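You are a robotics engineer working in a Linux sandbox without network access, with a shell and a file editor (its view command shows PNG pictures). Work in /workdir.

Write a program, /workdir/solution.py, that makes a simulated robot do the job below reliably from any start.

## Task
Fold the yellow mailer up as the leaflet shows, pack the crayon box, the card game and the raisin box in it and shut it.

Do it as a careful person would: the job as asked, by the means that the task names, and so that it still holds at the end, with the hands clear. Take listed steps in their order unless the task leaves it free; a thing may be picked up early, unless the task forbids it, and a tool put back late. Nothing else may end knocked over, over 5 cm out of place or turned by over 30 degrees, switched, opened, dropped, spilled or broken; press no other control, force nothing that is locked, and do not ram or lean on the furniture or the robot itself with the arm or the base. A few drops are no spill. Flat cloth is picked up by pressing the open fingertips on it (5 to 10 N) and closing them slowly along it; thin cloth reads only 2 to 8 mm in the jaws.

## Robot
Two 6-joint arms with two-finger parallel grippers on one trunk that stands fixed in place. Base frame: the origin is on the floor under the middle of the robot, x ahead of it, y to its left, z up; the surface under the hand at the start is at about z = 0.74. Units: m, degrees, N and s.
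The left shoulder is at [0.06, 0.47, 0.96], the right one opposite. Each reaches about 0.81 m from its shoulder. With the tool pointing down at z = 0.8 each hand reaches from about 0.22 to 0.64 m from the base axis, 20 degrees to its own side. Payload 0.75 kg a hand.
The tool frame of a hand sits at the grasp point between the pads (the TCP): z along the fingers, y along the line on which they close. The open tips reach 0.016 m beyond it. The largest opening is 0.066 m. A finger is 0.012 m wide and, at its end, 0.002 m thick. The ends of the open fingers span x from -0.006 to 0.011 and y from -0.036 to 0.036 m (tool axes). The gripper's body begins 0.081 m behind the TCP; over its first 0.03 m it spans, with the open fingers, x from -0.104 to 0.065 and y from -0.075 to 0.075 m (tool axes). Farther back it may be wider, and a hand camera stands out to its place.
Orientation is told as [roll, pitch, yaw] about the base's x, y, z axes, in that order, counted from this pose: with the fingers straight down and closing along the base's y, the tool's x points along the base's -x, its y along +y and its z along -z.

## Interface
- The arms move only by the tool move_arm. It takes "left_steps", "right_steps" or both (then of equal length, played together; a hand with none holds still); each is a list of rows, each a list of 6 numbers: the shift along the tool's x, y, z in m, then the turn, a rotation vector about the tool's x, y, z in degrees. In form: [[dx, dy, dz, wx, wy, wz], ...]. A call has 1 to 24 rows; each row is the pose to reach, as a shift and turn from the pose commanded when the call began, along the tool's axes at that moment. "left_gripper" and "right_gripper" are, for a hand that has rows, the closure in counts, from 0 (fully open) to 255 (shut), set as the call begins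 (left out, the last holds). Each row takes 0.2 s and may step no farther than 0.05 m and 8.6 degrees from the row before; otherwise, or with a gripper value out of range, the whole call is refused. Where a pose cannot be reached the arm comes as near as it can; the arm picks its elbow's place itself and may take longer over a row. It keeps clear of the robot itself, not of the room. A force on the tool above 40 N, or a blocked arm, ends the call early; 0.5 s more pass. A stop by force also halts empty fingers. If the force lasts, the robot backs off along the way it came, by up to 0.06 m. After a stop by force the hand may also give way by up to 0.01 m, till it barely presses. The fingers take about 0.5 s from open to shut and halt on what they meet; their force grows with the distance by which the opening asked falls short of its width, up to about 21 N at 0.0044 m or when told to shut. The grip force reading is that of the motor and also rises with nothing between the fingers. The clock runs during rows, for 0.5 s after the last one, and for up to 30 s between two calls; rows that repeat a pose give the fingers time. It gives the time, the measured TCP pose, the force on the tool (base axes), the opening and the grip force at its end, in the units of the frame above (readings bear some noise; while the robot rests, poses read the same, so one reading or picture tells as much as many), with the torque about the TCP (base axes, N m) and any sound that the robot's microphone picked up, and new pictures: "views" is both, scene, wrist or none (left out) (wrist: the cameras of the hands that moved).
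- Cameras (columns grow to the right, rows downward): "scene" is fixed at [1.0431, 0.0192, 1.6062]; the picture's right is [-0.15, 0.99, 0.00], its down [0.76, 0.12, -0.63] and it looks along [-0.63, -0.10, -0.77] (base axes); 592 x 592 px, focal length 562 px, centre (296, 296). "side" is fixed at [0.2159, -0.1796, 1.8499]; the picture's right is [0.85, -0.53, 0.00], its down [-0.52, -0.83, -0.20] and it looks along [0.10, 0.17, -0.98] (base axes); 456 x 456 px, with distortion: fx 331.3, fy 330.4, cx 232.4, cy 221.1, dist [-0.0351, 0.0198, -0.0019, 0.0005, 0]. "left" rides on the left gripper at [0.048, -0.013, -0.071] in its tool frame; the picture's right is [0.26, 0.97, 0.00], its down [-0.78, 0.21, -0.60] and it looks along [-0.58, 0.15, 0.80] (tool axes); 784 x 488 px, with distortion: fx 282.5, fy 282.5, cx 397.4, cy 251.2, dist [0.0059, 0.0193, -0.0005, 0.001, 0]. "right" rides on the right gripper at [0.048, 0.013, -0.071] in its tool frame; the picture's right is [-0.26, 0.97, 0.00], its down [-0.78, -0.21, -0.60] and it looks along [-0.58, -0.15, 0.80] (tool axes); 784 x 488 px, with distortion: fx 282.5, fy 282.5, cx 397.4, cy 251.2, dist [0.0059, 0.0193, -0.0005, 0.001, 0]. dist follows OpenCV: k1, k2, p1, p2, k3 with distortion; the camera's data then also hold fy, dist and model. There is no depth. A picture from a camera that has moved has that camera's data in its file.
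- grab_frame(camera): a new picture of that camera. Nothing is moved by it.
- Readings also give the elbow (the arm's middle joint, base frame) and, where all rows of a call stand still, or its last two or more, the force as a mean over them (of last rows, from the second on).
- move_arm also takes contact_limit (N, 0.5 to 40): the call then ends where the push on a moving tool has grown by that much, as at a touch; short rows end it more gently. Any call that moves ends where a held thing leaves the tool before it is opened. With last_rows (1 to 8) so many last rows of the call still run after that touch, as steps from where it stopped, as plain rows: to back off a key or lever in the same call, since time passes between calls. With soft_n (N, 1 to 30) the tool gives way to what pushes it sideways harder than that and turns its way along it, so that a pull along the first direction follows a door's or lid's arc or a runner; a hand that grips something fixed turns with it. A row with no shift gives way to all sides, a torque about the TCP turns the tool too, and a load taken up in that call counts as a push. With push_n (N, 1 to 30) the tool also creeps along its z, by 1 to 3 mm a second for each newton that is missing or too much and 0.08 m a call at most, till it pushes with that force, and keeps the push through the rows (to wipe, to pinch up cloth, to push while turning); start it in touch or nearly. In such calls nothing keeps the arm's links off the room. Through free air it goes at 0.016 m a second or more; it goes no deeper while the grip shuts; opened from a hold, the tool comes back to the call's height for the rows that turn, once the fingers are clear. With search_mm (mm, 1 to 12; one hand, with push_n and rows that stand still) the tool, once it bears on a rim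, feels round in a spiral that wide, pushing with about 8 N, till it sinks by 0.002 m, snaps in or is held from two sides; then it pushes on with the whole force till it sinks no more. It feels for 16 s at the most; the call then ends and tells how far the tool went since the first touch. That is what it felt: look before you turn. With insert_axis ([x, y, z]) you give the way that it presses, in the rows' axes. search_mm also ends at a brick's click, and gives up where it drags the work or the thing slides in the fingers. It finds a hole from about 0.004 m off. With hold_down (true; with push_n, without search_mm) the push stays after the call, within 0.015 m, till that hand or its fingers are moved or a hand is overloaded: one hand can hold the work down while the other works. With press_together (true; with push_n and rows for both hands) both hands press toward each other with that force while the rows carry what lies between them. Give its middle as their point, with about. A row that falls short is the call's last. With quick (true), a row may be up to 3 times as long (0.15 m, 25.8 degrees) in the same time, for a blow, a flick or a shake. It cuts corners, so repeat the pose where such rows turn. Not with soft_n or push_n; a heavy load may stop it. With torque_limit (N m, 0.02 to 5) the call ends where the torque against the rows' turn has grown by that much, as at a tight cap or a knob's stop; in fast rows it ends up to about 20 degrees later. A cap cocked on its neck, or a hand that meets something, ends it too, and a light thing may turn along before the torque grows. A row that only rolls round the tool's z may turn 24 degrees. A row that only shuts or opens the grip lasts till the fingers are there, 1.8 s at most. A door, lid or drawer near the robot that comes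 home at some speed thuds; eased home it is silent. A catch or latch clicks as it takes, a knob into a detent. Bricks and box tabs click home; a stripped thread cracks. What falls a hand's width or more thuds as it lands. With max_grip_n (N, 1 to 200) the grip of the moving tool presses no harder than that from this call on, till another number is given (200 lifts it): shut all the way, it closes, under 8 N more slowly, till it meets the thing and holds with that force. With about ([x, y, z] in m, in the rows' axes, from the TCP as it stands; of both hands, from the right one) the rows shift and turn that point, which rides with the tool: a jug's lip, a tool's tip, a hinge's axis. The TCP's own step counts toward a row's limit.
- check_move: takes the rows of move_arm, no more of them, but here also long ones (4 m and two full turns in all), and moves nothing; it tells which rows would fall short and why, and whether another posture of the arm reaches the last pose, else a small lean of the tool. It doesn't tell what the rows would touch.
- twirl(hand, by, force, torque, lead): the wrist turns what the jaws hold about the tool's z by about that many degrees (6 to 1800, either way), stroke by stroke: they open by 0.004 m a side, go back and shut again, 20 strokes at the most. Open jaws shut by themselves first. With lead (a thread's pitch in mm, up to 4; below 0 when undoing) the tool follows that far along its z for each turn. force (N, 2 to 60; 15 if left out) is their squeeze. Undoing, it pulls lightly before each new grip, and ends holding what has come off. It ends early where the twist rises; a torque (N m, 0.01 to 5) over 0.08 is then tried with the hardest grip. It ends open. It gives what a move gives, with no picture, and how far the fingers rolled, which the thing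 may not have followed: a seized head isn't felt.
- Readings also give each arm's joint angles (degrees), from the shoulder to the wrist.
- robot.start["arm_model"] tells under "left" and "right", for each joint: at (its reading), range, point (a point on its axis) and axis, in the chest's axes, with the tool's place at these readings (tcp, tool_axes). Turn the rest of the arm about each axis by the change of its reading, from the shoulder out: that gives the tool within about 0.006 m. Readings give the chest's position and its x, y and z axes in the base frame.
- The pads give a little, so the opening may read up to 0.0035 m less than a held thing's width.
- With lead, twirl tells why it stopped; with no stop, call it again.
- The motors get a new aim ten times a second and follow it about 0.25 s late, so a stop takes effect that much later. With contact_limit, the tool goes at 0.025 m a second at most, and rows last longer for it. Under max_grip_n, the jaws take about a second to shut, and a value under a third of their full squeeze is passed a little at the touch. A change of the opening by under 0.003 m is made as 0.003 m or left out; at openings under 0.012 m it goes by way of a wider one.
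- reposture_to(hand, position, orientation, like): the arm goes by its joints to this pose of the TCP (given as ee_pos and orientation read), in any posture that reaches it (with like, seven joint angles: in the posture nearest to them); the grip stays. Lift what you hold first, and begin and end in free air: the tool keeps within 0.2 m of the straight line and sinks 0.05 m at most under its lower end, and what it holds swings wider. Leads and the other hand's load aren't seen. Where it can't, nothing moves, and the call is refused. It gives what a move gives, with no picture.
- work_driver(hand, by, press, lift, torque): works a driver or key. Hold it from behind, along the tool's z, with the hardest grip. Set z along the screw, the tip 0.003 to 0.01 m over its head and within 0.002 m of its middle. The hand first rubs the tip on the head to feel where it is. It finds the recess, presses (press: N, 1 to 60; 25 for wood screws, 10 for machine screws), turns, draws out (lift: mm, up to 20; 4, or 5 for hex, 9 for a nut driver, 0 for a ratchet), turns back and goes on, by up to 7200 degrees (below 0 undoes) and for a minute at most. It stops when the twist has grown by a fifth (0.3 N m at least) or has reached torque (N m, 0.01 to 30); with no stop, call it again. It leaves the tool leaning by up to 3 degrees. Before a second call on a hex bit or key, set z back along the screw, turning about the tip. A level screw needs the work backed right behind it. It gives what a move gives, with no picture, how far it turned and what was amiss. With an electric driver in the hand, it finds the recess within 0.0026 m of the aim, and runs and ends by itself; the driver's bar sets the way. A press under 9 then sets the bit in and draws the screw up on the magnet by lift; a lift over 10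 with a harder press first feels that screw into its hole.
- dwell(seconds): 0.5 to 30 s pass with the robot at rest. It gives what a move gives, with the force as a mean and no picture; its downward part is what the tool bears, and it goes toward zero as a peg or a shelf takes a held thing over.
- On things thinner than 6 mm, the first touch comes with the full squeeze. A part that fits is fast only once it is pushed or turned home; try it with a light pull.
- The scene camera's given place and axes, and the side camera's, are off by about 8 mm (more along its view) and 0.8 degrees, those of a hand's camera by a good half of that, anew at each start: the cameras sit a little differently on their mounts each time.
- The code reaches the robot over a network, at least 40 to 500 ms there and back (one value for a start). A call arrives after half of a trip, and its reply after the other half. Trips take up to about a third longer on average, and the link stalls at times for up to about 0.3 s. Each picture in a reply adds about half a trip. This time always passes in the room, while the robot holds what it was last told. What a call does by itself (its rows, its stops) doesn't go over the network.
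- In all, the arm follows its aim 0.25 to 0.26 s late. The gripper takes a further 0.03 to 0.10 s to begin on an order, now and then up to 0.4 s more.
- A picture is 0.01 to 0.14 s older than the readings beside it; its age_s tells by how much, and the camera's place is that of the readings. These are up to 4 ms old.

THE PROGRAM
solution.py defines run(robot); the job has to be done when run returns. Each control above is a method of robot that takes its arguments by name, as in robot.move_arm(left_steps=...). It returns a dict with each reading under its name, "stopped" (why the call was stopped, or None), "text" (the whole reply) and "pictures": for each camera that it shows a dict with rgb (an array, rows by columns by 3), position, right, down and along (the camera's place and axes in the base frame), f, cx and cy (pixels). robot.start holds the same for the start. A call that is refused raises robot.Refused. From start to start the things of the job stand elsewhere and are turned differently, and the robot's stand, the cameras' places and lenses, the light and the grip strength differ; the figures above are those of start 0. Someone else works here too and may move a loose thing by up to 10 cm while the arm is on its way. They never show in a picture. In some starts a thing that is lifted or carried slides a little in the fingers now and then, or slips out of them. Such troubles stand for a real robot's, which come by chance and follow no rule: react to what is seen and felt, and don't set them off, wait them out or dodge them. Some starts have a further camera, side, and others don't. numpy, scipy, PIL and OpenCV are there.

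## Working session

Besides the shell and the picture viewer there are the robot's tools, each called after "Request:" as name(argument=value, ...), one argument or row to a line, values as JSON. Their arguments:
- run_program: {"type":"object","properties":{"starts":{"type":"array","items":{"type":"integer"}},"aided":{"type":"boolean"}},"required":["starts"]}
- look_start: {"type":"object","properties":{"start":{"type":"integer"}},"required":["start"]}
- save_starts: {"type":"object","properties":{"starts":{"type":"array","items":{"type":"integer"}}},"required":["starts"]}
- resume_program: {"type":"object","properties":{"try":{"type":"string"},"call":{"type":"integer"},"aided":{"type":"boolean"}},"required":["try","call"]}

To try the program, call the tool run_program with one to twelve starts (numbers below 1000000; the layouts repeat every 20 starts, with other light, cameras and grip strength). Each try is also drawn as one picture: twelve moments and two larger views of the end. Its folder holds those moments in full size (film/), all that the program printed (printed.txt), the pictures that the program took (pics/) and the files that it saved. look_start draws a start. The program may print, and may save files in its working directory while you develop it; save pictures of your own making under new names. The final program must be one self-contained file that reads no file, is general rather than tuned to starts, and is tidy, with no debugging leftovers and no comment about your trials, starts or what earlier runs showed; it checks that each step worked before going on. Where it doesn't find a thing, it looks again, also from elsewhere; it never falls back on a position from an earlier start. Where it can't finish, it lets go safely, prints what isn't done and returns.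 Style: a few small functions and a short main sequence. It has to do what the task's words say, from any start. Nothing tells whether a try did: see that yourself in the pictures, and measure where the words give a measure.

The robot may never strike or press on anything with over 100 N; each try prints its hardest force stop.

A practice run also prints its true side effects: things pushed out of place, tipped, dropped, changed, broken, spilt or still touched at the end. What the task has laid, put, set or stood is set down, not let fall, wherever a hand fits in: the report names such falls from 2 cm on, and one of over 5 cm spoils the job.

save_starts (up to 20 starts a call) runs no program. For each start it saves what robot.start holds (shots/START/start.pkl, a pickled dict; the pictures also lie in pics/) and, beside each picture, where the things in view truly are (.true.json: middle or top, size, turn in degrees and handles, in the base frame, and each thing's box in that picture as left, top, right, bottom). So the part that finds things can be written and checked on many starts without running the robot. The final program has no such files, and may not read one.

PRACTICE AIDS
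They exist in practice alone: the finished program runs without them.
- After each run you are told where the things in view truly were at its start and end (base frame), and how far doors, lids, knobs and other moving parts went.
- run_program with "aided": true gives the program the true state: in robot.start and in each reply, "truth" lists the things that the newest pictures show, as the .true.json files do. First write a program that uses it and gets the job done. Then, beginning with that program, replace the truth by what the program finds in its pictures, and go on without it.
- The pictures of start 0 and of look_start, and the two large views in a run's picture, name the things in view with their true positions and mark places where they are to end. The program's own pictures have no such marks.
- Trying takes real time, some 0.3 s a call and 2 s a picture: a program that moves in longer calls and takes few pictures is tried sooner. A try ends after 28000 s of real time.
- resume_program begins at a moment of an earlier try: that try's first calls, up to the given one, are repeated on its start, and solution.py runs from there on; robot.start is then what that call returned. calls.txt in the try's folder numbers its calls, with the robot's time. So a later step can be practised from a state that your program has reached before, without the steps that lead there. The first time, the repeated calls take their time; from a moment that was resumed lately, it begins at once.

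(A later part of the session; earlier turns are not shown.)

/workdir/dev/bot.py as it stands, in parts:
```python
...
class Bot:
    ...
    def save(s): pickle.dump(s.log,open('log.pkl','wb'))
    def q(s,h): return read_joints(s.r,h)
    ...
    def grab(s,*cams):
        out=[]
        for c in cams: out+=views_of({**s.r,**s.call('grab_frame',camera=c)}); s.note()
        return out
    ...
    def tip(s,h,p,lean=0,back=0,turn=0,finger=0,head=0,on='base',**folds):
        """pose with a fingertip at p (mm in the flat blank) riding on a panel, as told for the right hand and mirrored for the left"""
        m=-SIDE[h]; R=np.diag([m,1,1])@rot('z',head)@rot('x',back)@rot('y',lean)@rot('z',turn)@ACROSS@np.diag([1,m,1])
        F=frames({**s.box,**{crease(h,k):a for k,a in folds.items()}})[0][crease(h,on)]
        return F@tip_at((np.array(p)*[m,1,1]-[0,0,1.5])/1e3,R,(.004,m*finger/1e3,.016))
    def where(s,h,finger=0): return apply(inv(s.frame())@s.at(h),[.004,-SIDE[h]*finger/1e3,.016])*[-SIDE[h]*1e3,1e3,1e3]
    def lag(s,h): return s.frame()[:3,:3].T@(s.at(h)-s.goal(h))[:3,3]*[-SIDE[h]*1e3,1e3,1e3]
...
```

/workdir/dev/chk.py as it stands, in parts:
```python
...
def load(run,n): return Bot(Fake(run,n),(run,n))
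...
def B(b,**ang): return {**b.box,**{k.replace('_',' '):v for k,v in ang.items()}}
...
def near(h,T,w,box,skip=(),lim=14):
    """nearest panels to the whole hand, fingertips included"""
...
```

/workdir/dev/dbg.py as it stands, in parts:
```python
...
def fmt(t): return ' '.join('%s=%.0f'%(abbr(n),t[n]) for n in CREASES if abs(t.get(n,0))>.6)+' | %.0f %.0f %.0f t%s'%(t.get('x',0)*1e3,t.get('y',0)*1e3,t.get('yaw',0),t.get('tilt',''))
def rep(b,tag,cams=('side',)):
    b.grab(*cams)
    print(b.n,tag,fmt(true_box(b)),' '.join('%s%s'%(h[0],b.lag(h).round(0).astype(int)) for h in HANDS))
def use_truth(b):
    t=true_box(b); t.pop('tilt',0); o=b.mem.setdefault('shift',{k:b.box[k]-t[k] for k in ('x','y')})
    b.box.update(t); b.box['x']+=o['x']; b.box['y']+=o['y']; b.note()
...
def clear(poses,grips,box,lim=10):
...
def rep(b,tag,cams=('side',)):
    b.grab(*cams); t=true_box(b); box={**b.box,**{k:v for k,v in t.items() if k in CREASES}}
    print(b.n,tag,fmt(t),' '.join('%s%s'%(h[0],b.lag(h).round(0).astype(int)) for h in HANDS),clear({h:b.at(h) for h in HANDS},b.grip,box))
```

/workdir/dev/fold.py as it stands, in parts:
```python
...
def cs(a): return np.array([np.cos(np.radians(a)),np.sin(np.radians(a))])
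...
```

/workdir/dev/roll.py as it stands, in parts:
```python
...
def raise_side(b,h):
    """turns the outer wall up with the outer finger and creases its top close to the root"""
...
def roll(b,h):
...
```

```bash
cd /workdir/dev; cat steps.py fold.py roll.py dbg.py chk.py e1.py
```

```text
def side_pose(h,x,y,z,head,lean,roll):
    """a pose told for the right hand, mirrored for the left"""
    m=-SIDE[h]; return pose([x,m*y,z],aim(m*head,lean,m*roll))
LOOK=(.33,-.2,.92,80,25,75)
SURVEY=[(.33,-.25,.95,85,28,-30),(.42,-.14,.84,110,40,0),(.30,-.14,.84,30,10,-100),(.42,-.17,.85,120,45,90),(.30,-.15,.84,85,30,90),
        (.29,-.15,.87,10,20,-20),(.36,-.14,.84,60,5,130),LOOK]
def both(spec): return {h:side_pose(h,*spec) for h in HANDS}
def fly(b,ways,**kw): return b.move(ways,swing=True,free=True,step=.045,turn=8,**kw)
def survey(b):
    views=[]
    for spec in SURVEY: views+=views_of(fly(b,both(spec),hold=1,views='wrist'))
    fixed=b.grab(*[c for c in ('scene','side') if c in b.robot.start['pictures']])
    b.box=find_blank(views+fixed,b.cal)
    b.box=fit(views+fixed,b.box,dict(x=20,y=20,z=2,yaw=5),b.cal,HANDS+tuple(v.name for v in fixed),(30,20,12,8,5,3,3))
    b.note()
def look_flat(b):
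    views=views_of(fly(b,both(LOOK),hold=1,views='wrist'))
    b.box=fit(views,dict(find_blank(views,b.cal),z=b.box['z']),dict(x=20,y=20,yaw=5),b.cal); b.note()
def shoulder(h): return np.array([.06,.47*SIDE[h],.96])
def pressing(h,p,lean=15):
    d=p-shoulder(h); return tip_at(p,aim(np.degrees(np.arctan2(d[1],d[0])),lean,-90*SIDE[h]))
def wrap(a): return (a+180)%360-180
def raised(T,dz): return pose([0,0,dz])@T
def slide(b,x,y,yaw,P=None):
    """drags the flat blank towards this place with a fingertip of each hand"""
    turn=wrap(yaw-b.box['yaw']); A=b.frame(); inner=cv2.erode((LABEL>=0).astype('u1'),np.ones((35,35)))
    uv=np.argwhere(inner[::15,::15])[:,::-1]*15-300; P=np.c_[uv,np.full(len(uv),3)]/1e3 if P is None else P
    for part in np.array([1,.75,.5,.3])*min(1,55/max(abs(turn),1)):
        way=[pose(A[:3,3]+t*np.array([x-A[0,3],y-A[1,3],0]),rot('z',b.box['yaw']+t*turn)) for t in np.linspace(0,part,5)]
        Q=np.array([apply(T,P) for T in way]); cost={}
        for h in HANDS:
            far=np.linalg.norm((Q-shoulder(h))[...,:2],axis=-1).max(0)
            cost[h]=((Q[...,:2]-[.33,.15*SIDE[h]])**2).sum(-1).max(0)+(far>.58)+(Q[...,0].min(0)<.255)+(Q[...,0].max(0)>.48)
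        total=cost['left'][:,None]+cost['right']+((Q[:,:,None,1]-Q[:,None,:,1]).min(0)<.17)
        if total.min()<1: break
    else: raise Trouble('the blank is out of reach')
    tracks={h:Q[:,k] for h,k in zip(HANDS,np.unravel_index(total.argmin(),total.shape))}
    ways={h:[pressing(h,p) for p in tracks[h]] for h in HANDS}
    fly(b,{h:raised(ways[h][0],.025) for h in HANDS},grip={h:0 for h in HANDS})
    b.move({h:raised(ways[h][0],-.003) for h in HANDS},step=.012,hold=1)
    print('touch',[((b.at(h)-ways[h][0])[:3,3]*1e3).round(1) for h in HANDS])
    pull={h:tracks[h][-1]-tracks[h][0] for h in HANDS}
    b.move({h:[raised(T,-.001) for T in ways[h][1:]] for h in HANDS},step=.02,hold=1,push={h:1.5*pull[h]/(np.linalg.norm(pull[h])+.005)+[0,0,-4] for h in HANDS})
    print('lag',[((b.at(h)-ways[h][-1])[:3,3]*1e3).round(1) for h in HANDS],'aim',way[-1][:2,3],b.box['yaw']+part*turn)
    b.move({h:[b.at(h),raised(b.at(h),.03)] for h in HANDS},step=.015)
def square(b,x,y):
    for _ in range(8):
        if np.hypot(b.box['x']-x,b.box['y']-y)<.01 and abs(wrap(b.box['yaw']+90))<3: return
        slide(b,x,y,-90); look_flat(b); print(fmt(b.box),'true',fmt(true_box(b)))
    raise Trouble('the blank would not be squared up')
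PRESS=11
def other(h): return HANDS[h=='left']
def cs(a): return np.array([np.cos(np.radians(a)),np.sin(np.radians(a))])
def hold(b,h,u,v,lean=15,back=0,turn=0):
    T=b.tip(h,(u,v,3),lean,back,turn)
    fly(b,{h:raised(T,.12)},grip={h:0})
    b.move({h:[raised(T,.02),raised(T,.005),raised(T,-.0015)]},hold=1)
    b.move({h:b.at(h)},hold=1,push={h:(0,0,-PRESS)})
def let_go(b,h,dz=.05): b.move({h:[b.at(h),raised(b.at(h),dz)]},step=.02)
def work(b,h,path,force=(0,0,0),**kw):
    """moves one hand with this push, which the holding hand answers"""
    k=other(h); F=b.force(h,force)
    return b.move({h:path,k:b.goal(k)},push={h:F,k:(-F[0],-F[1],-PRESS)},**kw)
def finger_at(b,h,hinge,out,gap=60,side=0):
    """pose of an open hand whose outer fingertip is r out from a crease and z up, leaning outward"""
    def at(r,z,lean=18):
        p=np.r_[np.add(hinge,np.multiply(r,out)),z]
        return b.tip(h,p,lean,0,180,-gap/2) if out[0] else b.tip(h,p,side,lean,-90,gap/2)
    return at
def edge_arc(b,h,hinge,out,length,lean):
    """sets a fingertip on the table against a flap's edge; gives the poses that follow the edge up"""
    at=finger_at(b,h,hinge,out)
    b.move({h:at(length+7,15,lean)},free=True)
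    b.move({h:at(length+7,-1.5,lean)},step=.012,hold=1)
    z=b.lag(h)[2]-1.5; arc=lambda *angles,off=0:[at(*(length*cs(a)+[off,z]),lean) for a in angles]
    work(b,h,arc(0),-3.2*np.r_[out,1],step=.004,hold=1)
    return arc
def pry(b,h,hinge,out,length,stiff=0):
    """starts a flat flap by the friction of one finger on its edge"""
    inward=-np.r_[out,0]
    fly(b,{h:finger_at(b,h,hinge,out)(length+7,100)},grip={h:.06})
    for wait in stiff or ():
        arc=edge_arc(b,h,hinge,out,length,7)
        work(b,h,arc(5,10,14),3.2*inward,step=.004,hold=1)
        if wait: b.call('dwell',seconds=wait)
        work(b,h,arc(9,3),3.2*inward,step=.004,hold=1)
        work(b,h,arc(3,off=7),step=.004); b.grab('side'); print('rest',true_box(b)['front']); use_truth(b)
    arc=edge_arc(b,h,hinge,out,length,14 if stiff else 8)
    work(b,h,arc(8,16,24),3.2*inward,step=.004); rep(b,'  24')
    work(b,h,arc(36,48),2*inward,step=.015); rep(b,'  pried')
    work(b,h,arc(48,off=30),step=.015)
def swing(b,h,hinge,out,length,start,end,force,lean=25,bend=0,over=18,wait=0,gap=60,side=0):
    """turns a started flap on, with its edge lying on the leaning finger"""
    at=finger_at(b,h,hinge,out); over=min(over,(length*cs(start)[1]-2)/cs(lean)[0])
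    tip=lambda a:length*cs(a)-over*cs(max(90-lean,a+bend))+1.5*cs(a-90)+[0,1.5]
    b.move({h:[at(length+bend+8,30,lean),at(length+bend+4,3,lean)]},step=.02)
    b.move({h:at(*tip(start),lean)},step=.008,hold=1); grip=None
    for part in np.array_split(np.arange(end,start,-12)[::-1],3):
        a=part[-1]; work(b,h,[at(*tip(a),lean) for a in part],force*np.r_[-cs(a)[1]*np.array(out),cs(a)[0]],grip=grip,step=.012,hold=1); rep(b,'  swung%d'%a)
        at=finger_at(b,h,hinge,out,gap,side); grip={h:gap/1e3}
    if wait: b.call('dwell',seconds=wait)
    work(b,h,[at(*tip(a),lean) for a in np.arange(end-12,end/2-22,-12)],step=.006)
    let_go(b,h,.06)
def ear_grip(b,h,wall,ear,slant,turn=0,at=(129,86)): return b.tip(h,(*at,1.5),90,0,turn,0,slant,'back_ear',back_wall=wall,back_ear=ear)
def pinch(b,h):
    b.move({},grip={h:0},hold=2); print('pinch',b.r[h+'_width'],b.r[h+'_finger_force'])
def fold_front(b,h):
    pry(b,h,(20,-56.5),(0,-1),64.5,(0,)); rep(b,'rest'); use_truth(b)
    swing(b,h,(60,-56.5),(0,-1),64.5,b.box['front'],138,2.5,15,wait=30,gap=30,side=20)
def fold_front_ear(b,h,turn,wall=85):
    at=lambda a,wall=wall:b.tip(h,(131,-100,1.5),0,90,turn,on='front_ear',front_ear=a,front=wall)
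    start=b.box[h+' front ear']; T=at(start,b.box['front'])
    end=next(a for a in range(152,100,-2) if path_ok(h,[at(x) for x in np.linspace(start,a,9)],b.solve(h,T),5)); print('end',end)
    fly(b,{h:raised(T,.07)},grip={h:.04}); b.move({h:T},step=.02); pinch(b,h)
    b.move({h:[at(a) for a in np.linspace(start,end,9)]},turn=8,hold=1); rep(b,'  twisted')
    b.call('dwell',seconds=30)
    b.move({h:[at(a) for a in np.linspace(end,88,5)]},turn=8,hold=1); rep(b,'  88')
    b.move({},grip={h:.03},hold=2); let_go(b,h,.06)
def fold_back_ear(b,h):
    pry(b,h,(94.8,85),(1,0),52.2); rep(b,'rest'); use_truth(b)
    swing(b,h,(94.8,85),(1,0),52.2,b.box[h+' back ear'],166,1.5,25,over=14)
def raise_back(b,h):
    """turns the back wall up by its ear and keeps it there a while, so that the lid stays off the table"""
    crank=lambda *angles:[ear_grip(b,h,a,85,43,180) for a in angles]
    fly(b,{h:raised(ear_grip(b,h,0,85,25,180),.05)},grip={h:.04})
    b.move({h:crank(0)},step=.015,hold=1); pinch(b,h)
    b.move({h:crank(14,28,42,55,68,80,90)},step=.01,hold=1,push={h:(0,0,-2)}); rep(b,'92')
    b.call('dwell',seconds=30)
    b.move({h:crank(75,60,46)},step=.012)
    b.move({},grip={h:.03},hold=2)
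    b.move({h:b.at(h)@pose([0,0,-.05])})
def push_out(b,x):
    P=np.array([(u,-10,3) for u in (-150,150)])/1e3
    slide(b,x,0,-90,P)
HIGH=(.36,-.2,.96,80,25,75)
def peek(b,tag):
    fly(b,both(HIGH),hold=1); rep(b,tag,('side','scene','left','right')); use_truth(b)
def stand_back(b,h):
    """turns the back wall upright by its ear and presses that on the base, which holds the box too"""
    grip=lambda a,slant=53:ear_grip(b,h,a,88,slant,0,(126,92)); a0=b.box['back']
    fly(b,{h:raised(grip(a0,35),.05)},grip={h:.04})
    b.move({h:grip(a0)},step=.015,hold=1); pinch(b,h)
    b.move({h:[grip(a) for a in np.linspace(a0,91,5)]},step=.01,hold=1,push={h:(0,0,-3)}); rep(b,'91')
    b.move({h:b.at(h)},hold=1,push={h:(0,0,-PRESS)}); rep(b,'pressed')
BACK=22
def raise_side(b,h):
    """turns the outer wall up with the outer finger and creases its top close to the root"""
    at=lambda p:b.tip(h,(p[0],-8,p[1]),35,BACK,0,30)
    about=lambda c,R,a:at(np.add(c,R*cs(a)))
    fly(b,{h:at((250,80))},grip={h:.06})
    b.move({h:[at((246,30)),at((242,3))]},step=.02); b.move({h:at((219,5))},step=.008,hold=1)
    work(b,h,[about((98.3,1.5),*x) for x in ((117,10),(108,22),(97,36),(88,50))],(-.4,0,.4),step=.012,hold=1); rep(b,'50')
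    work(b,h,[about((98.3,1.5),87,a) for a in (65,80,92)],(-1,0,0),step=.012,hold=1); rep(b,'92')
    for angles,F in (((115,135),(-2.5,0,-2.5)),((155,175),(-1,0,-4)),((190,),(0,0,-4))):
        work(b,h,[about((98.3,66.6),22,a) for a in angles],F,step=.006,hold=1); rep(b,'top%d'%angles[-1])
    work(b,h,[about((98.3,66.6),24,a) for a in (160,130,100)]+[about((98.3,1.5),92,a) for a in (75,60,45,30)],step=.012)
def roll(b,h):
    at=lambda u,z,gap=60:b.tip(h,(u,-8,z),0,BACK,0,-gap/2)
    b.move({h:[raised(b.at(h),.06),at(180,110),at(175,95)]},step=.03,free=True)
    b.move({h:[at(150,100),at(120,110),at(95,113)]},step=.015,hold=1); rep(b,'up')
    arc=lambda a,gap:at(*(np.array([93,67])+45*cs(a)),gap)
    b.move({h:[arc(a,60) for a in (115,135)]},step=.012,hold=1); rep(b,'135')
    b.move({h:[arc(a,60) for a in (155,175)]},step=.012,hold=1); rep(b,'175')
    for angles,gap in (((190,205),52),((215,225),42),((235,245),28)):
        b.move({h:[arc(a,gap) for a in angles]},grip={h:gap/1e3},step=.008,hold=1); rep(b,'%d'%angles[-1])
    r=b.move({h:at(95,22,0)},grip={h:0},step=.004,hold=3); print([l for l in r['text'].split('\n') if 'ound' in l or 'click' in l],b.r[h+'_width']); rep(b,'shut')
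    b.move({},grip={h:.04},hold=2); rep(b,'open')
import copy
def truth(r): return {x['name'].replace('yellow mailer ',''):x for x in (r.get('truth') or [])}
SHORT={'front':'front wall','back':'back wall','lid':'lid','tuck':'tuck flap'}
for _h in HANDS:
    SHORT.update({_h+' '+a:_h+' '+b for a,b in (('front ear','front ear'),('back ear','back ear'),('wing','lid wing'),('outer','outer wall'),('top','wall top'),('inner','inner wall'))})
def abbr(n): return ''.join(w[0] for w in n.split()).upper() if ' ' in n else n
def true_box(b):
    T=truth(b.r); out={n:T[k]['now'] for n,k in SHORT.items() if k in T}
    if 'yellow mailer' in T: m=T['yellow mailer']; out.update(x=m['centre'][0],y=m['centre'][1],yaw=m['yaw'],tilt=m['tilt'])
    return out
def fmt(t): return ' '.join('%s=%.0f'%(abbr(n),t[n]) for n in CREASES if abs(t.get(n,0))>.6)+' | %.0f %.0f %.0f t%s'%(t.get('x',0)*1e3,t.get('y',0)*1e3,t.get('yaw',0),t.get('tilt',''))
def rep(b,tag,cams=('side',)):
    b.grab(*cams)
    print(b.n,tag,fmt(true_box(b)),' '.join('%s%s'%(h[0],b.lag(h).round(0).astype(int)) for h in HANDS))
def use_truth(b):
    t=true_box(b); t.pop('tilt',0); o=b.mem.setdefault('shift',{k:b.box[k]-t[k] for k in ('x','y')})
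    b.box.update(t); b.box['x']+=o['x']; b.box['y']+=o['y']; b.note()
from scipy.spatial import cKDTree
def _box(x,y,z,d=8):
    g=np.stack(np.meshgrid(*[np.linspace(a,b,max(2,int((b-a)/d)+1)) for a,b in (x,y,z)]),-1).reshape(-1,3)
    return g[(np.isclose(g,[x[0],y[0],z[0]])|np.isclose(g,[x[1],y[1],z[1]])).any(1)]
def hand_parts(h,w):
    w=w*500; f=[]
    for z in np.arange(-14,-81,-6):
        a=min(6+.38*(16-z),27); t=min(2+.31*(16-z),24)
        f+=[(x,s*(w+y),z) for x in np.linspace(-a,a,6) for y in (0,t/2,t) for s in (1,-1)]
    P={'fing':np.array(f),'rail':_box((-35,35),(-75,75),(-111,-81)),'d405':_box((-104,-35),(-23,23),(-125,-81)),
       'cam':_box((32,65),(-13*SIDE[h]-15,-13*SIDE[h]+15),(-95,-64)),'wrist':_box((-35,35),(-35,35),(-235,-111),12)}
    return {k:v/1e3 for k,v in P.items()}
_G=np.argwhere(LABEL[::4,::4]>=0)[:,::-1]*4; _GL=LABEL[_G[:,1],_G[:,0]]
def clear(poses,grips,box,lim=10):
    F,_=frames(box); C=np.zeros((len(_G),3))
    for i,T in enumerate(F.values()): C[_GL==i]=apply(T,np.c_[(_G[_GL==i]-300)/1e3,np.zeros((_GL==i).sum())])
    tree=cKDTree(C); names=list(PANELS); out=[]; W={h:{k:apply(T,v) for k,v in hand_parts(h,grips[h]).items()} for h,T in poses.items()}
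    for h in W:
        for k,P in W[h].items():
            d,i=tree.query(P); j=d.argmin()
            if d[j]*1e3<lim and (k!='fing' or d[j]<.004): out.append('%s.%s~%s:%.0f'%(h[0],k,abbr(names[_GL[i[j]]]),d[j]*1e3))
            if k!='fing' and P[:,2].min()<.765: out.append('%s.%s~table:%.0f'%(h[0],k,P[:,2].min()*1e3-740))
            d=np.hypot(np.maximum(P[:,0]-.175,0),np.maximum(P[:,2]-.833,0)).min()*1e3
            if d<lim: out.append('%s.%s~plate:%.0f'%(h[0],k,d))
            d=(P[:,2]-.75-np.clip(P[:,0]-.56,-1,.3)*.9)[P[:,0]>.55]
            if len(d) and d.min()<.01: out.append('%s.%s~board'%(h[0],k))
    if len(W)==2:
        d=cKDTree(np.vstack(list(W['left'].values()))).query(np.vstack(list(W['right'].values())))[0].min()*1e3
        if d<30: out.append('hands:%.0f'%d)
    return ' '.join(out)
def rep(b,tag,cams=('side',)):
    b.grab(*cams); t=true_box(b); box={**b.box,**{k:v for k,v in t.items() if k in CREASES}}
    print(b.n,tag,fmt(t),' '.join('%s%s'%(h[0],b.lag(h).round(0).astype(int)) for h in HANDS),clear({h:b.at(h) for h in HANDS},b.grip,box))
exec(open('/workdir/dev/lib.py').read())
class Fake:
    def __init__(s,run,n): s.start=[x for x in pickle.load(open('/workdir/runs/%s/log.pkl'%run,'rb')) if x['n']<=n][-1]['r']
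def load(run,n): return Bot(Fake(run,n),(run,n))
def show(b,poses,grips,**ang):
    box={**b.box,**{k.replace('_',' '):v for k,v in ang.items()}}
    print({h[0]:(None if ik(h,T) is None else ik(h,T).round(0)) for h,T in poses.items()},clear(poses,grips,box,12))
def card_tree(box):
    F,_=frames(box); C=np.zeros((len(_G),3))
    for i,T in enumerate(F.values()): C[_GL==i]=apply(T,np.c_[(_G[_GL==i]-300)/1e3,np.zeros((_GL==i).sum())])
    return cKDTree(C)
def cloud(h,T,w,skip=0):
    P=np.vstack(list(hand_parts(h,w).values())); return apply(T,P[P[:,2]<-skip])
def room(P):
    d=np.hypot(np.maximum(P[:,0]-.175,0),np.maximum(P[:,2]-.833,0)).min()
    return min(d,((P[:,2]-.75-(P[:,0]-.56)*.9)*.74+(P[:,0]<.55)).min())
def B(b,**ang): return {**b.box,**{k.replace('_',' '):v for k,v in ang.items()}}
def best_holder(b,h,cases,us=(0,20,40,60,75),vs=(-40,-20,0,20,40),leans=(0,15,30),backs=(-10,0,10,20),turns=range(-180,180,20),n=4):
    """cases: (box, other hand's pose, its opening)"""
    trees=[card_tree(c[0]) for c in cases]; oth=cKDTree(np.vstack([cloud(other(h),c[1],c[2]) for c in cases])); out=[]
    P0=np.vstack(list(hand_parts(h,0).values())); P0=P0[P0[:,2]<-.02][::3]; C=cKDTree(np.vstack([t.data for t in trees]))
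    for u in us:
     for v in vs:
      for l in leans:
       for k in backs:
        for t in turns:
            T=b.tip(h,(u,v,3),l,k,t); q=ik(h,T)
            if q is None or (q<LIM[:,0]+12).any() or (q>LIM[:,1]-12).any() or q[4]<15: continue
            P=apply(T,P0); s=(room(P)*1e3,C.query(P,distance_upper_bound=.04)[0].min()*1e3,oth.query(P,distance_upper_bound=.06)[0].min()*1e3-10)
            out.append((min(s)-.1*(l+abs(k))-.05*u,(u,v,l,k,t),np.round(s),q.round(0)))
    out.sort(key=lambda x:-x[0])
    for o in out[:n]: print(*o[1:])
_P0={k:(lambda P:P[P[:,2]<-.02][::2])(np.vstack(list(hand_parts(k,0).values()))) for k in HANDS}
def holders(b,k,cases,us,vs,leans=(0,10,20),backs=(0,10,20),turns=range(-180,180,20),n=6,extra=()):
    C=cKDTree(np.vstack([card_tree(c[0]).data for c in cases])); O=cKDTree(np.vstack([cloud(other(k),c[1],c[2]) for c in cases])); res=[]
    def score(hp):
        H=b.tip(k,(*hp[:2],3),*hp[2:]); q=ik(k,H)
        if q is None or (q<LIM[:,0]+12).any() or (q>LIM[:,1]-12).any() or q[4]<15: return None
        P=apply(H,_P0[k]); return np.array((room(P)*1e3,C.query(P,distance_upper_bound=.04)[0].min()*1e3,O.query(P,distance_upper_bound=.06)[0].min()*1e3-10)),q
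    for hp in [(u,v,l,kk,t) for u in us for v in vs for l in leans for kk in backs for t in turns]:
        s=score(hp)
        if s is not None: res.append((s[0].min(),hp,s[0].round(),s[1].round()))
    res.sort(key=lambda x:-x[0])
    for r in res[:n]: print(*r[1:])
    for hp in extra: print('  ',hp,score(hp))
def near(h,T,w,box,skip=(),lim=14):
    """nearest panels to the whole hand, fingertips included"""
    F,_=frames(box); names=list(PANELS); w2=w*500
    tips=np.array([(x+4*(z>0),s*(w2+y),z) for z in np.arange(16,-14,-4) for x in np.linspace(-1,1,5)*(6+.38*(16-z)) for y in (0,2+.31*(16-z)) for s in (1,-1)])/1e3
    parts=dict(hand_parts(h,w),tips=tips); out=[]
    for i,(n,Tp) in enumerate(F.items()):
        if abbr(n) in skip: continue
        tree=cKDTree(apply(Tp,np.c_[(_G[_GL==i]-300)/1e3,np.zeros((_GL==i).sum())])) if (_GL==i).any() else None
        if tree is None: continue
        d,k=min((tree.query(apply(T,P))[0].min()*1e3-1.5,k) for k,P in parts.items())
        if d<lim: out.append('%s~%s:%.0f'%(k,abbr(n),d))
    q=ik(h,T); return ('NO IK' if q is None else str(q.round().astype(int)))+' room %.0f '%(room(cloud(h,T,w))*1e3)+' '.join(out)
def run(robot):
    b=Bot(robot,('040_start16',197)); h,k='right','left'
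    try:
        let_go(b,h,.06); b.grab('side'); use_truth(b)
        fold_front_ear(b,h,90); rep(b,'ear'); use_truth(b)
        pry(b,h,(166.7,0),(1,0),66); rep(b,'rest'); let_go(b,k,.12); peek(b,'pried')
        hold(b,h,140,-10,10,0,0); stand_back(b,k); let_go(b,h); rep(b,'alone'); use_truth(b)
        fly(b,{h:finger_at(b,h,(98.3,0),(1,0))(148,60,35)},grip={h:.06})
        swing(b,h,(98.3,0),(1,0),123,11,100,.6,35,17,20); rep(b,'swung'); use_truth(b)
        roll(b,h)
    finally: b.save()
```

```bash
cd /workdir/dev; cat vis.py find.py
```

```text
from scipy.ndimage import map_coordinates
TABLE=0.74
def mirror(P): return P+[(-u,v) for u,v in P[::-1]]
def panels():
    ear=[(94.8,59),(143,59),(147,63),(147,103),(122,117.5),(94.8,119)]
    out={'base':(None,(0,0),(0,1),mirror([(98.3,-56.5),(98.3,56.5)])),
         'front':('base',(0,-56.5),(0,-1),mirror([(4,-111.5),(9,-115),(11,-121),(94.8,-121),(94.8,-56.5)])),
         'back':('base',(0,56.5),(0,1),mirror([(94.8,56.5),(94.8,121.7)])),
         'lid':('back',(0,121.7),(0,1),mirror([(88,121.7),(88,231)])),
         'tuck':('lid',(0,231),(0,1),mirror([(82,231),(82,266),(80.5,275),(76,283.5),(68,288),(60,289.4)]))}
    for h,s in (('left',-1),('right',1)):
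        for name,parent,u,outline in (
            ('front ear','front',94.8,[(u,-v) for u,v in ear]),('back ear','back',94.8,ear),
            ('wing','lid',87,[(87,125),(96.5,126.2),(109.5,132),(123,144),(142.5,170),(142.5,204.2),(87,224.3)]),
            ('outer','base',98.3,[(98.3,-57.5),(163.4,-57.5),(163.4,57.5),(98.3,57.5)]),
            ('top',h+' outer',163.4,[(163.4,-53.5),(170,-53.5),(170,53.5),(163.4,53.5)]),
            ('inner',h+' top',170,[(170,-53.5),(232.8,-50.5),(232.8,50.5),(170,53.5)])):
            out[h+' '+name]=(parent,(s*u,0),(s,0),[(s*u,v) for u,v in outline])
    return out
PANELS=panels(); CREASES=list(PANELS)[1:]
def outline_points():
    rows=[]; label=np.full((600,600),-1,'i2')
    for i,(_,_,_,P) in enumerate(PANELS.values()):
        P=np.array(P,float); cv2.fillPoly(label,[np.round(P+300).astype('i4')],i)
        sense=np.sign(cv2.contourArea(P.astype('f4'),True))
        for a,b in zip(P,np.roll(P,-1,0)):
            L=np.linalg.norm(b-a); t=(b-a)/max(L,1e-9)
            rows+=[np.r_[i,(a+t*s)/1e3,0,sense*t[1],-sense*t[0],0] for s in np.arange(3,L-2,4)]
    rows=np.array(rows)
    return rows[:,0].astype(int),rows[:,1:4],rows[:,4:],label
EDGE_PANEL,EDGE_POINT,EDGE_OUT,LABEL=outline_points()
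def screw(axis,point,deg):
    R=Rot.from_rotvec(np.asarray(axis)*deg,degrees=True).as_matrix()
    return pose(point-R@point,R)
def frames(box):
    """mid-plane frame and crease of each panel"""
    F={'base':pose([box['x'],box['y'],box['z']],rot('z',box['yaw']))}; axes={}
    for n in CREASES:
        parent,p,d,_=PANELS[n]; a=np.array([d[1],-d[0],0.]); p=np.r_[p,0]/1e3
        F[n]=F[parent]@screw(a,p,box[n]); axes[n]=(F[parent][:3,:3]@a,apply(F[parent],p))
    return F,axes
def chain(n): return [] if n=='base' else chain(PANELS[n][0])+[n]
CARRIES={c:np.array([c in chain(n) for n in PANELS]) for c in CREASES}
class View:
    def __init__(s,name,pic,q=None):
        s.name,s.q=name,q; s.K=np.array([[pic['f'],0,pic['cx']-.5],[0,pic.get('fy',pic['f']),pic['cy']-.5],[0,0,1]])
        s.rgb=cv2.undistort(np.ascontiguousarray(pic['rgb']),s.K,np.array(pic.get('dist',[0]*5),float))
        U,_,V=np.linalg.svd(np.array([pic['right'],pic['down'],pic['along']]).T); s.told=pose(pic['position'],U@V)
        f=cv2.GaussianBlur(s.rgb.astype('f4'),(0,0),.7); s.yellow=np.minimum(f[...,0],f[...,1])-f[...,2]; s.light=f.sum(-1)
    def place(s,cal):
        x=cal[s.name]; C=s.told@pose(x[:3]/1e3,Rot.from_rotvec(x[3:6],degrees=True).as_matrix())
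        s.C=C if s.q is None else fk(s.name,s.q+x[6:])@inv(fk(s.name,s.q))@C
    def project(s,P):
        Q=apply(inv(s.C),P)@s.K.T
        return Q[...,:2]/np.maximum(Q[...,2:],1e-4)
    def rays(s,px): return np.c_[px,np.ones(len(px))]@np.linalg.inv(s.K).T@s.C[:3,:3].T
    def sample(s,im,px): return map_coordinates(im,[px[...,1],px[...,0]],order=1)
def hits(view,F,px):
    """whether the rays through these pixels meet the card"""
    D=view.rays(px); hit=np.zeros(len(px),bool)
    for i,T in enumerate(F.values()):
        o=apply(inv(T),view.C[:3,3]); d=D@T[:3,:3]; t=-o[2]/(d[:,2]+1e-12)
        uv=np.clip(np.round((o[:2]+t[:,None]*d[:,:2])*1e3+300),0,599).astype(int)
        hit|=(t>0)&(LABEL[uv[:,1],uv[:,0]]==i)
    return hit
def edges(view,F,reach):
    """silhouette points of the model and how far off the yellow ends in the picture"""
    T=np.array(list(F.values()))[EDGE_PANEL]; R=T[:,:3,:3]; up=R[:,:,2]
    P=np.einsum('nij,nj->ni',R,EDGE_POINT)+T[:,:3,3]; out=np.einsum('nij,nj->ni',R,EDGE_OUT)
    m=np.cross(np.cross(up,out),P-view.C[:3,3]); m*=np.sign((m*out).sum(1))[:,None]/np.linalg.norm(m,axis=1)[:,None]
    P=P+up*.0015*np.sign((m*up).sum(1))[:,None]; p=view.project(P); H,W=view.light.shape
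    n=m@view.C[:3,:2]; n/=np.linalg.norm(n,axis=1)[:,None]; gain=((view.project(P+m*1e-3)-p)*n).sum(1)
    i=np.flatnonzero((apply(inv(view.C),P)[:,2]>.03)&(p>5).all(1)&(p<[W-5,H-5]).all(1))
    i=i[~hits(view,F,p[i]+3*n[i])&~hits(view,F,p[i]+(3+reach*gain[i,None]/2)*n[i])]
    L=np.clip(reach*gain[i],2.5,40); s=np.arange(-44,44.1,.5)[None if reach>5 else slice(56,121)].ravel()
    G=p[i,None]+s[None,:,None]*n[i,None]; y=view.sample(view.yellow,G); b=view.sample(view.light,G)
    g=(y[:,5:-9]-y[:,9:-5])*((y[:,:-14]>.17*(b[:,:-14]+30))&(y[:,14:]<.12*(b[:,14:]+30))&(b[:,14:]>.55*b[:,:-14]))
    s=s[7:-7]; k=np.argmax(g*np.exp(-.5*(s/L[:,None])**2)*(np.abs(s)<1.5*L[:,None]),1); j=np.arange(len(i))
    w=np.maximum(y[:,5:-9]-y[:,9:-5],0)**2*(np.abs(s-s[k,None])<1.6)
    ok=(g[j,k]>8)&(np.abs(s[k])<1.5*L); d=(w*s).sum(1)/(w.sum(1)+1e-9); i=i[ok]
    return P[i],m[i],d[ok]/gain[i],gain[i],EDGE_PANEL[i]
CAL_SD={'hand':np.array([4,4,4,.5,.5,.5,.5,.3,.3,1.5,1.5,1.5]),'fixed':np.array([8,8,12,.8,.8,.8])}
def lever(P,m,axis,point): return np.cross(axis,P-point).__mul__(m).sum(1)*17.453
def fit(views,box,sd,cal,tune=(),reaches=(20,12,8,5,3,3),info=None):
    """Gauss-Newton fit of the box entries named in sd, and of the cameras named in tune, to the yellow outline (mm, degrees)"""
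    keys=list(sd); box=dict(box); unit=np.array([1e-3 if k in tuple('xyz') else 1 for k in keys])
    at={c:len(keys)+sum(len(cal[k]) for k in tune[:i]) for i,c in enumerate(tune)}
    prior=np.concatenate([[sd[k] for k in keys]]+[CAL_SD['hand' if c in HANDS else 'fixed'] for c in tune])**-2.0
    x=np.concatenate([np.zeros(len(keys))]+[cal[c] for c in tune]); start=np.array([box[k] for k in keys])
    for reach in reaches:
        F,axes=frames(box); A=np.diag(prior); g=-prior*x; seen=[]
        for v in views:
            v.place(cal); P,m,d,gain,panel=edges(v,F,reach); J=np.zeros((len(P),len(x)))
            for j,k in enumerate(keys):
                J[:,j]=m[:,'xyz'.index(k)] if k in tuple('xyz') else lever(P,m,[0,0,1],F['base'][:3,3]) if k=='yaw' else lever(P,m,*axes[k])*CARRIES[k][panel]
            own=-np.column_stack([m@v.C[:3,:3]]+[lever(P,m,a,v.C[:3,3]) for a in v.C[:3,:3].T])
            if v.name in tune:
                j=at[v.name]; J[:,j:j+6]=own
                if v.q is not None: J[:,j+6:j+12]=-np.column_stack([lever(P,m,a,p) for p,a in zip(*fk(v.name,v.q,True)[1:])])
            noise=np.hypot(np.hypot(.6/gain,.6),reach/6); w=.2/noise**2/(1+(d/(1.5*noise))**2)
            B=own.T@(own*w[:,None])+np.diag(np.array([.4]*3+[.08]*3)**-2); X=J.T@(own*w[:,None])@np.linalg.inv(B)
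            A+=J.T@(J*w[:,None])-X@(own.T@(J*w[:,None])); g+=J.T@(w*d)-X@(own.T@(w*d)); seen.append((d,panel,P,m,gain))
        x=x+np.linalg.solve(A,g); box.update(zip(keys,start+x[:len(keys)]*unit))
        for c in tune: cal[c]=x[at[c]:at[c]+len(cal[c])]
    if info is not None: info.update(seen=seen,sd=np.sqrt(np.diag(np.linalg.inv(A))))
    return box
def flat(x,y,yaw): return dict({c:0.0 for c in CREASES},x=x,y=y,z=TABLE+.0015,yaw=yaw)
def new_cal(): return {'left':np.zeros(12),'right':np.zeros(12),'scene':np.zeros(6),'side':np.zeros(6)}
def views_of(r): return [View(c,p,read_joints(r,c) if c in HANDS else None) for c,p in r['pictures'].items()]
def draw(v,box,cal,reach=3):
    v.place(cal); F,_=frames(box); im=v.rgb.copy()
    for n,T in F.items():
        P=apply(T,np.c_[np.array(PANELS[n][3])/1e3,np.zeros(len(PANELS[n][3]))])
        if (apply(inv(v.C),P)[:,2]>.02).all(): cv2.polylines(im,[np.round(v.project(P)*8).astype('i4')],True,(0,0,255),1,cv2.LINE_AA,3)
    P,m,d,gain,_=edges(v,F,reach)
    for p in v.project(P+m*d[:,None]/1e3): im[int(np.clip(p[1]+.5,0,im.shape[0]-1)),int(np.clip(p[0]+.5,0,im.shape[1]-1))]=(255,0,0)
    return im
GRID=0.005
GX,GY=np.meshgrid(np.arange(-.1,.9,GRID),np.arange(-.7,.7,GRID),indexing='ij')
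def from_above(view,cal,height):
    """pixels of the table grid at this height, and which of them lie in the picture"""
    view.place(cal); P=np.stack([GX,GY,0*GX+height],-1); px=view.project(P)
    return px,(apply(inv(view.C),P)[...,2]>.03)&(view.sample(view.light,px)>10)
def find_blank(views,cal):
    votes=np.zeros(GX.shape,'f4'); seen=np.zeros(GX.shape,'f4')
    for v in views:
        px,ok=from_above(v,cal,TABLE+.003); y=v.sample(v.yellow,px); b=v.sample(v.light,px); card=ok&(y>.17*(b+30))
        if card.sum()<50: continue
        bare=ok&~card&(b>.9*np.median(b[card])); votes+=card*1.-bare; seen+=card|bare
    votes/=np.maximum(seen,1); a=np.arange(-62,63)*GRID*1e3; P=np.stack(np.meshgrid(a,a,indexing='ij'),-1); best=(-1,)
    for yaw in range(-180,180,4):
        uv=np.clip(np.round(P@rot('z',yaw)[:2,:2]+300),0,599).astype(int); shape=(LABEL[uv[...,1],uv[...,0]]>=0).astype('f4')
        score=cv2.filter2D(votes,-1,2*shape-cv2.dilate(shape,np.ones((9,9))),borderType=cv2.BORDER_CONSTANT)/shape.sum()
        k=np.unravel_index(score.argmax(),score.shape); best=max(best,(score[k],GX[k],GY[k],yaw))
    return flat(*best[1:]) if best[0]>.3 else None
```

```bash
cd /workdir/dev; cat lib.py; cat > t.py <<'E'
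exec(open('chk.py').read())
b=load('041_start16',239); h='right'
print(fmt(b.box))
for BK,lean,v in ((19,35,0),(14,35,0),(14,28,0),(19,25,0)):
    print('--',BK,lean)
    at=lambda p:b.tip(h,(p[0],v,p[1]),lean,BK,0,30)
    about=lambda c,R,a:at(np.add(c,R*cs(a)))
    for T,ang in ((at((242,3)),dict()),(at((219,5)),dict()),(about((98.3,1.5),88,50),dict(right_outer=50)),(about((98.3,1.5),87,92),dict(right_outer=92)),(about((98.3,66.6),22,135),dict(right_outer=92,right_top=45)),(about((98.3,66.6),22,190),dict(right_outer=92,right_top=100))):
        print(near(h,T,.06,B(b,**ang),('RO','RT','RI')),clear({h:T,'left':b.at('left')},{h:.06,'left':0},B(b,**ang)))
E
python3 t.py; ls ../runs | tail -3; ls ../runs/041_start16/pics | tail -12
```

```text
for f in 'kin vis find bot dbg steps fold roll'.split(): exec(open('/workdir/dev/%s.py'%f).read())
front=82 back=41 LFE=-1 LBE=89 RFE=88 RBE=86 RT=2 RI=12 | 400 3 -85 t
-- 19 35
[ 23  29 125  96  28 103] room 101  
[ 27  29 123  97  26 105] room 100  
[ 36  22 117  72  22 141] room 112  
[ 43  24 108  55  20 164] room 115  
[ 45  26 106  55  19 166] room 112  
[ 45  29 106  60  18 160] room 103 tips~RFE:8 
-- 14 35
[ 22  29 122  82  30 119] room 113  
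[ 26  30 120  82  28 122] room 111  
[ 35  23 113  61  27 153] room 122  
[ 42  25 105  49  27 172] room 124  
[ 43  27 103  49  26 173] room 120  
[ 44  30 102  53  24 170] room 113 tips~RFE:10 
-- 14 28
[ 26  28 121  70  23 133] room 111  
[ 29  29 119  68  21 139] room 110  
[ 38  23 111  41  25 175] room 121  
[  45   26  101   29   28 -166] room 124  
[  46   28   99   28   27 -164] room 120  
[  47   30   98   29   25 -166] room 112 tips~RFE:11 
-- 19 25
[ 29  27 124  82  16 121] room 98  
[ 32  28 121  78  14 128] room 97  
[  41   22  113   33   18 -177] room 110  r.fing~RI:3
[  47   25  103   17   23 -156] room 114  
[  49   27  101   15   23 -153] room 111  
[  49   30  100   16   20 -154] room 101 tips~RFE:10 
039_start16
040_start16
041_start16
308_side.json
308_side.png
310_side.json
310_side.png
312_side.json
312_side.png
314_side.json
314_side.png
316_side.json
316_side.png
318_side.json
318_side.png
```

```bash
cd /workdir/dev; sed -i 's/^BACK=22/BACK=19/; s/(p\[0\],-8,p\[1\])/(p[0],0,p[1])/; s/(u,-8,z)/(u,0,z)/' roll.py; cat > e1.py <<'E'
def run(robot):
    b=Bot(robot,('041_start16',239)); h,k='right','left'
    try:
        raise_side(b,h); rep(b,'raised',('side','scene')); use_truth(b)
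        roll(b,h)
        b.grab('scene','right','left')
    finally: b.save()
E
./mk e1.py
```

```text
(no output)
```

Request:
resume_program(
  try="041_start16",
  call=239,
  aided=true,
)

```text
start 16: the program crashed; ended at 701 s after 5 calls; force stops 1, the hardest at 42 N; side effects: parcel left back ear is still touched; picture: runs/042_start16/film.png
truly, at the start (base frame, m): yellow mailer middle [0.35, 0.145, 0.741], turned 146.0 degrees; crayon box middle [0.357, 0.363, 0.748], turned -25.0 degrees; yellow mailer inside top [0.348, 0.142, 0.743], turned 146.0 degrees; card game middle [0.551, -0.341, 0.749], turned -67.0 degrees; raisin box middle [0.368, -0.368, 0.749], turned 21.0 degrees; yellow mailer front wall middle [0.4, 0.219, 0.741], turned to 0.0 degrees (shut 90.0, open 0.0); yellow mailer left lid wing middle [0.344, -0.064, 0.741], turned to 0.0 degrees (shut 90.0, open 0.0); yellow mailer right front ear middle [0.299, 0.284, 0.741], turned to -0.0 degrees (shut 90.0, open 0.0); yellow mailer right outer wall middle [0.241, 0.218, 0.741], turned to -0.0 degrees (shut 90.0, open 0.0); yellow mailer left front ear middle [0.499, 0.151, 0.741], turned to -0.0 degrees (shut 90.0, open 0.0); yellow mailer back wall middle [0.301, 0.071, 0.741], turned to -0.0 degrees (shut 90.0, open 0.0); yellow mailer tuck flap middle [0.206, -0.072, 0.741], turned to -0.0 degrees (shut 90.0, open 0.0); yellow mailer left outer wall middle [0.459, 0.072, 0.741], turned to -0.0 degrees (shut 90.0, open 0.0); yellow mailer right wall top middle [0.211, 0.238, 0.741], turned to -0.0 degrees (shut 90.0, open 0.0); yellow mailer lid middle [0.252, -0.002, 0.741], turned to -0.0 degrees (shut 90.0, open 0.0); yellow mailer right back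 ear middle [0.202, 0.139, 0.741], turned to 0.0 degrees (shut 90.0, open 0.0)
truly, at the end (base frame, m): yellow mailer middle [0.401, 0.004, 0.743], turned -85.0 degrees; crayon box middle [0.357, 0.363, 0.748], turned -25.0 degrees; yellow mailer inside top [0.405, 0.004, 0.745], turned -85.0 degrees; card game middle [0.551, -0.341, 0.749], turned -67.0 degrees; raisin box middle [0.368, -0.368, 0.749], turned 21.0 degrees; yellow mailer left back ear middle [0.422, 0.102, 0.772], turned to 89.8 degrees (shut 90.0, open 0.0); yellow mailer right inner wall middle [0.42, -0.196, 0.755], turned to 12.5 degrees (shut 90.0, open 0.0); yellow mailer left outer wall middle [0.389, 0.134, 0.742], turned to 1.2 degrees (shut 90.0, open 0.0); yellow mailer right wall top middle [0.417, -0.162, 0.747], turned to 2.0 degrees (shut 90.0, open 0.0); yellow mailer left front ear middle [0.329, 0.118, 0.772], turned to -1.0 degrees (shut 90.0, open 0.0); yellow mailer left wall top middle [0.385, 0.17, 0.742], turned to 0.2 degrees (shut 90.0, open 0.0); yellow mailer left lid wing middle [0.442, 0.122, 0.861], turned to 0.0 degrees (shut 90.0, open 0.0); yellow mailer right outer wall middle [0.413, -0.127, 0.746], turned to -0.2 degrees (shut 90.0, open 0.0); yellow mailer back wall middle [0.456, 0.01, 0.776], turned to 92.4 degrees (shut 90.0, open 0.0); yellow mailer left inner wall middle [0.382, 0.205, 0.742], turned to 0.0 degrees (shut 90.0, open 0.0); yellow mailer front wall middle [0.34, -0.001, 0.775], turned to 82.0 degrees (shut 90.0, open 0.0)
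truly, parts that move: yellow mailer front wall turns from 90 (shut) to 0 (open) degrees: 0 at the start, 0 to 85.4 on the way, 82 at the end; yellow mailer left lid wing turns from 90 (shut) to 0 (open) degrees: 0 at the start, 0 to 0 on the way, 0 at the end; yellow mailer right front ear turns from 90 (shut) to 0 (open) degrees: -0 at the start, -1.6 to 150.9 on the way, 87.5 at the end; yellow mailer right outer wall turns from 90 (shut) to 0 (open) degrees: -0 at the start, -0.2 to -0 on the way, -0.2 at the end; yellow mailer left front ear turns from 90 (shut) to 0 (open) degrees: -0 at the start, -1.1 to -0 on the way, -1 at the end; yellow mailer back wall turns from 90 (shut) to 0 (open) degrees: -0 at the start, -0 to 92.4 on the way, 92.4 at the end; yellow mailer tuck flap turns from 90 (shut) to 0 (open) degrees: -0 at the start, -0 to -0 on the way, -0 at the end; yellow mailer left outer wall turns from 90 (shut) to 0 (open) degrees: -0 at the start, -0 to 1.2 on the way, 1.2 at the end
TEXT 244 stopped in row 4 (right hand): the force on the tool passed its limit at 42 N (the readings are from after the stop); the commanded pose is now the measured one []
Traceback (most recent call last):
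  File "solution.py", line 529, in run
    raise_side(b,h); rep(b,'raised',('side','scene')); use_truth(b)
    ~~~~~~~~~~^^^^^
  File "solution.py", line 509, in raise_side
    b.move({h:[at((246,30)),at((242,3))]},step=.02); b.move({h:at((219,5))},step=.008,hold=1)
                                                     ~~~~~~^^^^^^^^^^^^^^^^^^^^^^^^^^^^^^^^^^
  File "solution.py", line 286, in move
    s.note(tag); raise Trouble('a move was stopped: %s'%r['stopped'])
                 ^^^^^^^^^^^^^^^^^^^^^^^^^^^^^^^^^^^^^^^^^^^^^^^^^^^^
<run_path>.Trouble: a move was stopped: stopped in row 4 (right hand): the force on the tool passed its limit at 42 N (the readings are from after the stop); the commanded pose is now the measured one
```

```bash
cd /workdir/dev; cat > t.py <<'E'
exec(open('chk.py').read())
L=pickle.load(open('../runs/042_start16/log.pkl','rb'))
for x in L:
    b=load('042_start16',x['n']); r=x['r']
    print(x['n'],b.where('right',30).round(1),b.lag('right').round(1),r['right_contact_force'],r['left_contact_force'],b.q('right').round(),b.want['right'].round())
E
python3 t.py; cat mont; cat ../runs/042_start16/calls.txt | tail -6
```

```text
239 [166.9 -10.6  50.2] [-0.1  0.   1.9] [0.6, 0.3, -5.7] [2.6, -1.0, 20.5] [  41.   31.   95.   12.   47. -150.] [  41.   31.   95.   13.   47. -152.]
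240 [146.7 -51.8  70.5] [0.2 1.5 1.4] [7.7, 5.0, -4.3] [3.0, -1.1, 20.2] [ 34.  26. 105.  33.  41. -57.] [ 34.  26. 105.  33.  42. -58.]
241 [165.7   3.1  97. ] [1.4 1.3 1.2] [7.8, 4.2, -3.5] [2.2, -2.2, 20.4] [ 27.  20. 116.  53.  35.  37.] [ 27.  20. 115.  53.  36.  36.]
242 [251.4  -0.1  81. ] [0.9 0.5 1. ] [7.9, 2.5, -3.7] [2.3, -2.3, 20.5] [ 21.  15. 126.  72.  30. 132.] [ 21.  15. 125.  73.  30. 130.]
243 [244.1   0.1   2.7] [ 1.9  0.6 -0.2] [-9.0, -4.9, 10.4] [3.2, -2.3, 18.3] [ 22.  29. 125.  97.  28. 104.] [ 22.  29. 125.  98.  28. 103.]
244 [239.9   3.1   2.7] [0. 0. 0.] [1.3, 1.2, 0.1] [-2.3, 2.1, 4.7] [ 23.  29. 124.  98.  26. 108.] [ 23.  29. 124.  98.  26. 108.]
#!/usr/bin/env python3
# mont cols scale files...
import sys
from PIL import Image, ImageDraw
c=int(sys.argv[1]); k=float(sys.argv[2]); fs=sys.argv[3:]
ims=[Image.open(f).convert('RGB') for f in fs]; ims=[i.resize((int(i.width*k),int(i.height*k)),Image.LANCZOS) for i in ims]
w=max(i.width for i in ims); h=max(i.height for i in ims)
W=Image.new('RGB',(w*c,h*((len(ims)+c-1)//c)))
for n,(i,f) in enumerate(zip(ims,fs)):
    ImageDraw.Draw(i).text((3,3),f.split('/')[-1],fill=(255,0,0)); W.paste(i,((n%c)*w,(n//c)*h))
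W.save('/workdir/v/a.png')
239 681.6 s grab_frame
240 687.1 s move_arm
241 692.6 s move_arm
242 698.0 s move_arm
243 699.6 s move_arm
244 701.2 s move_arm
```

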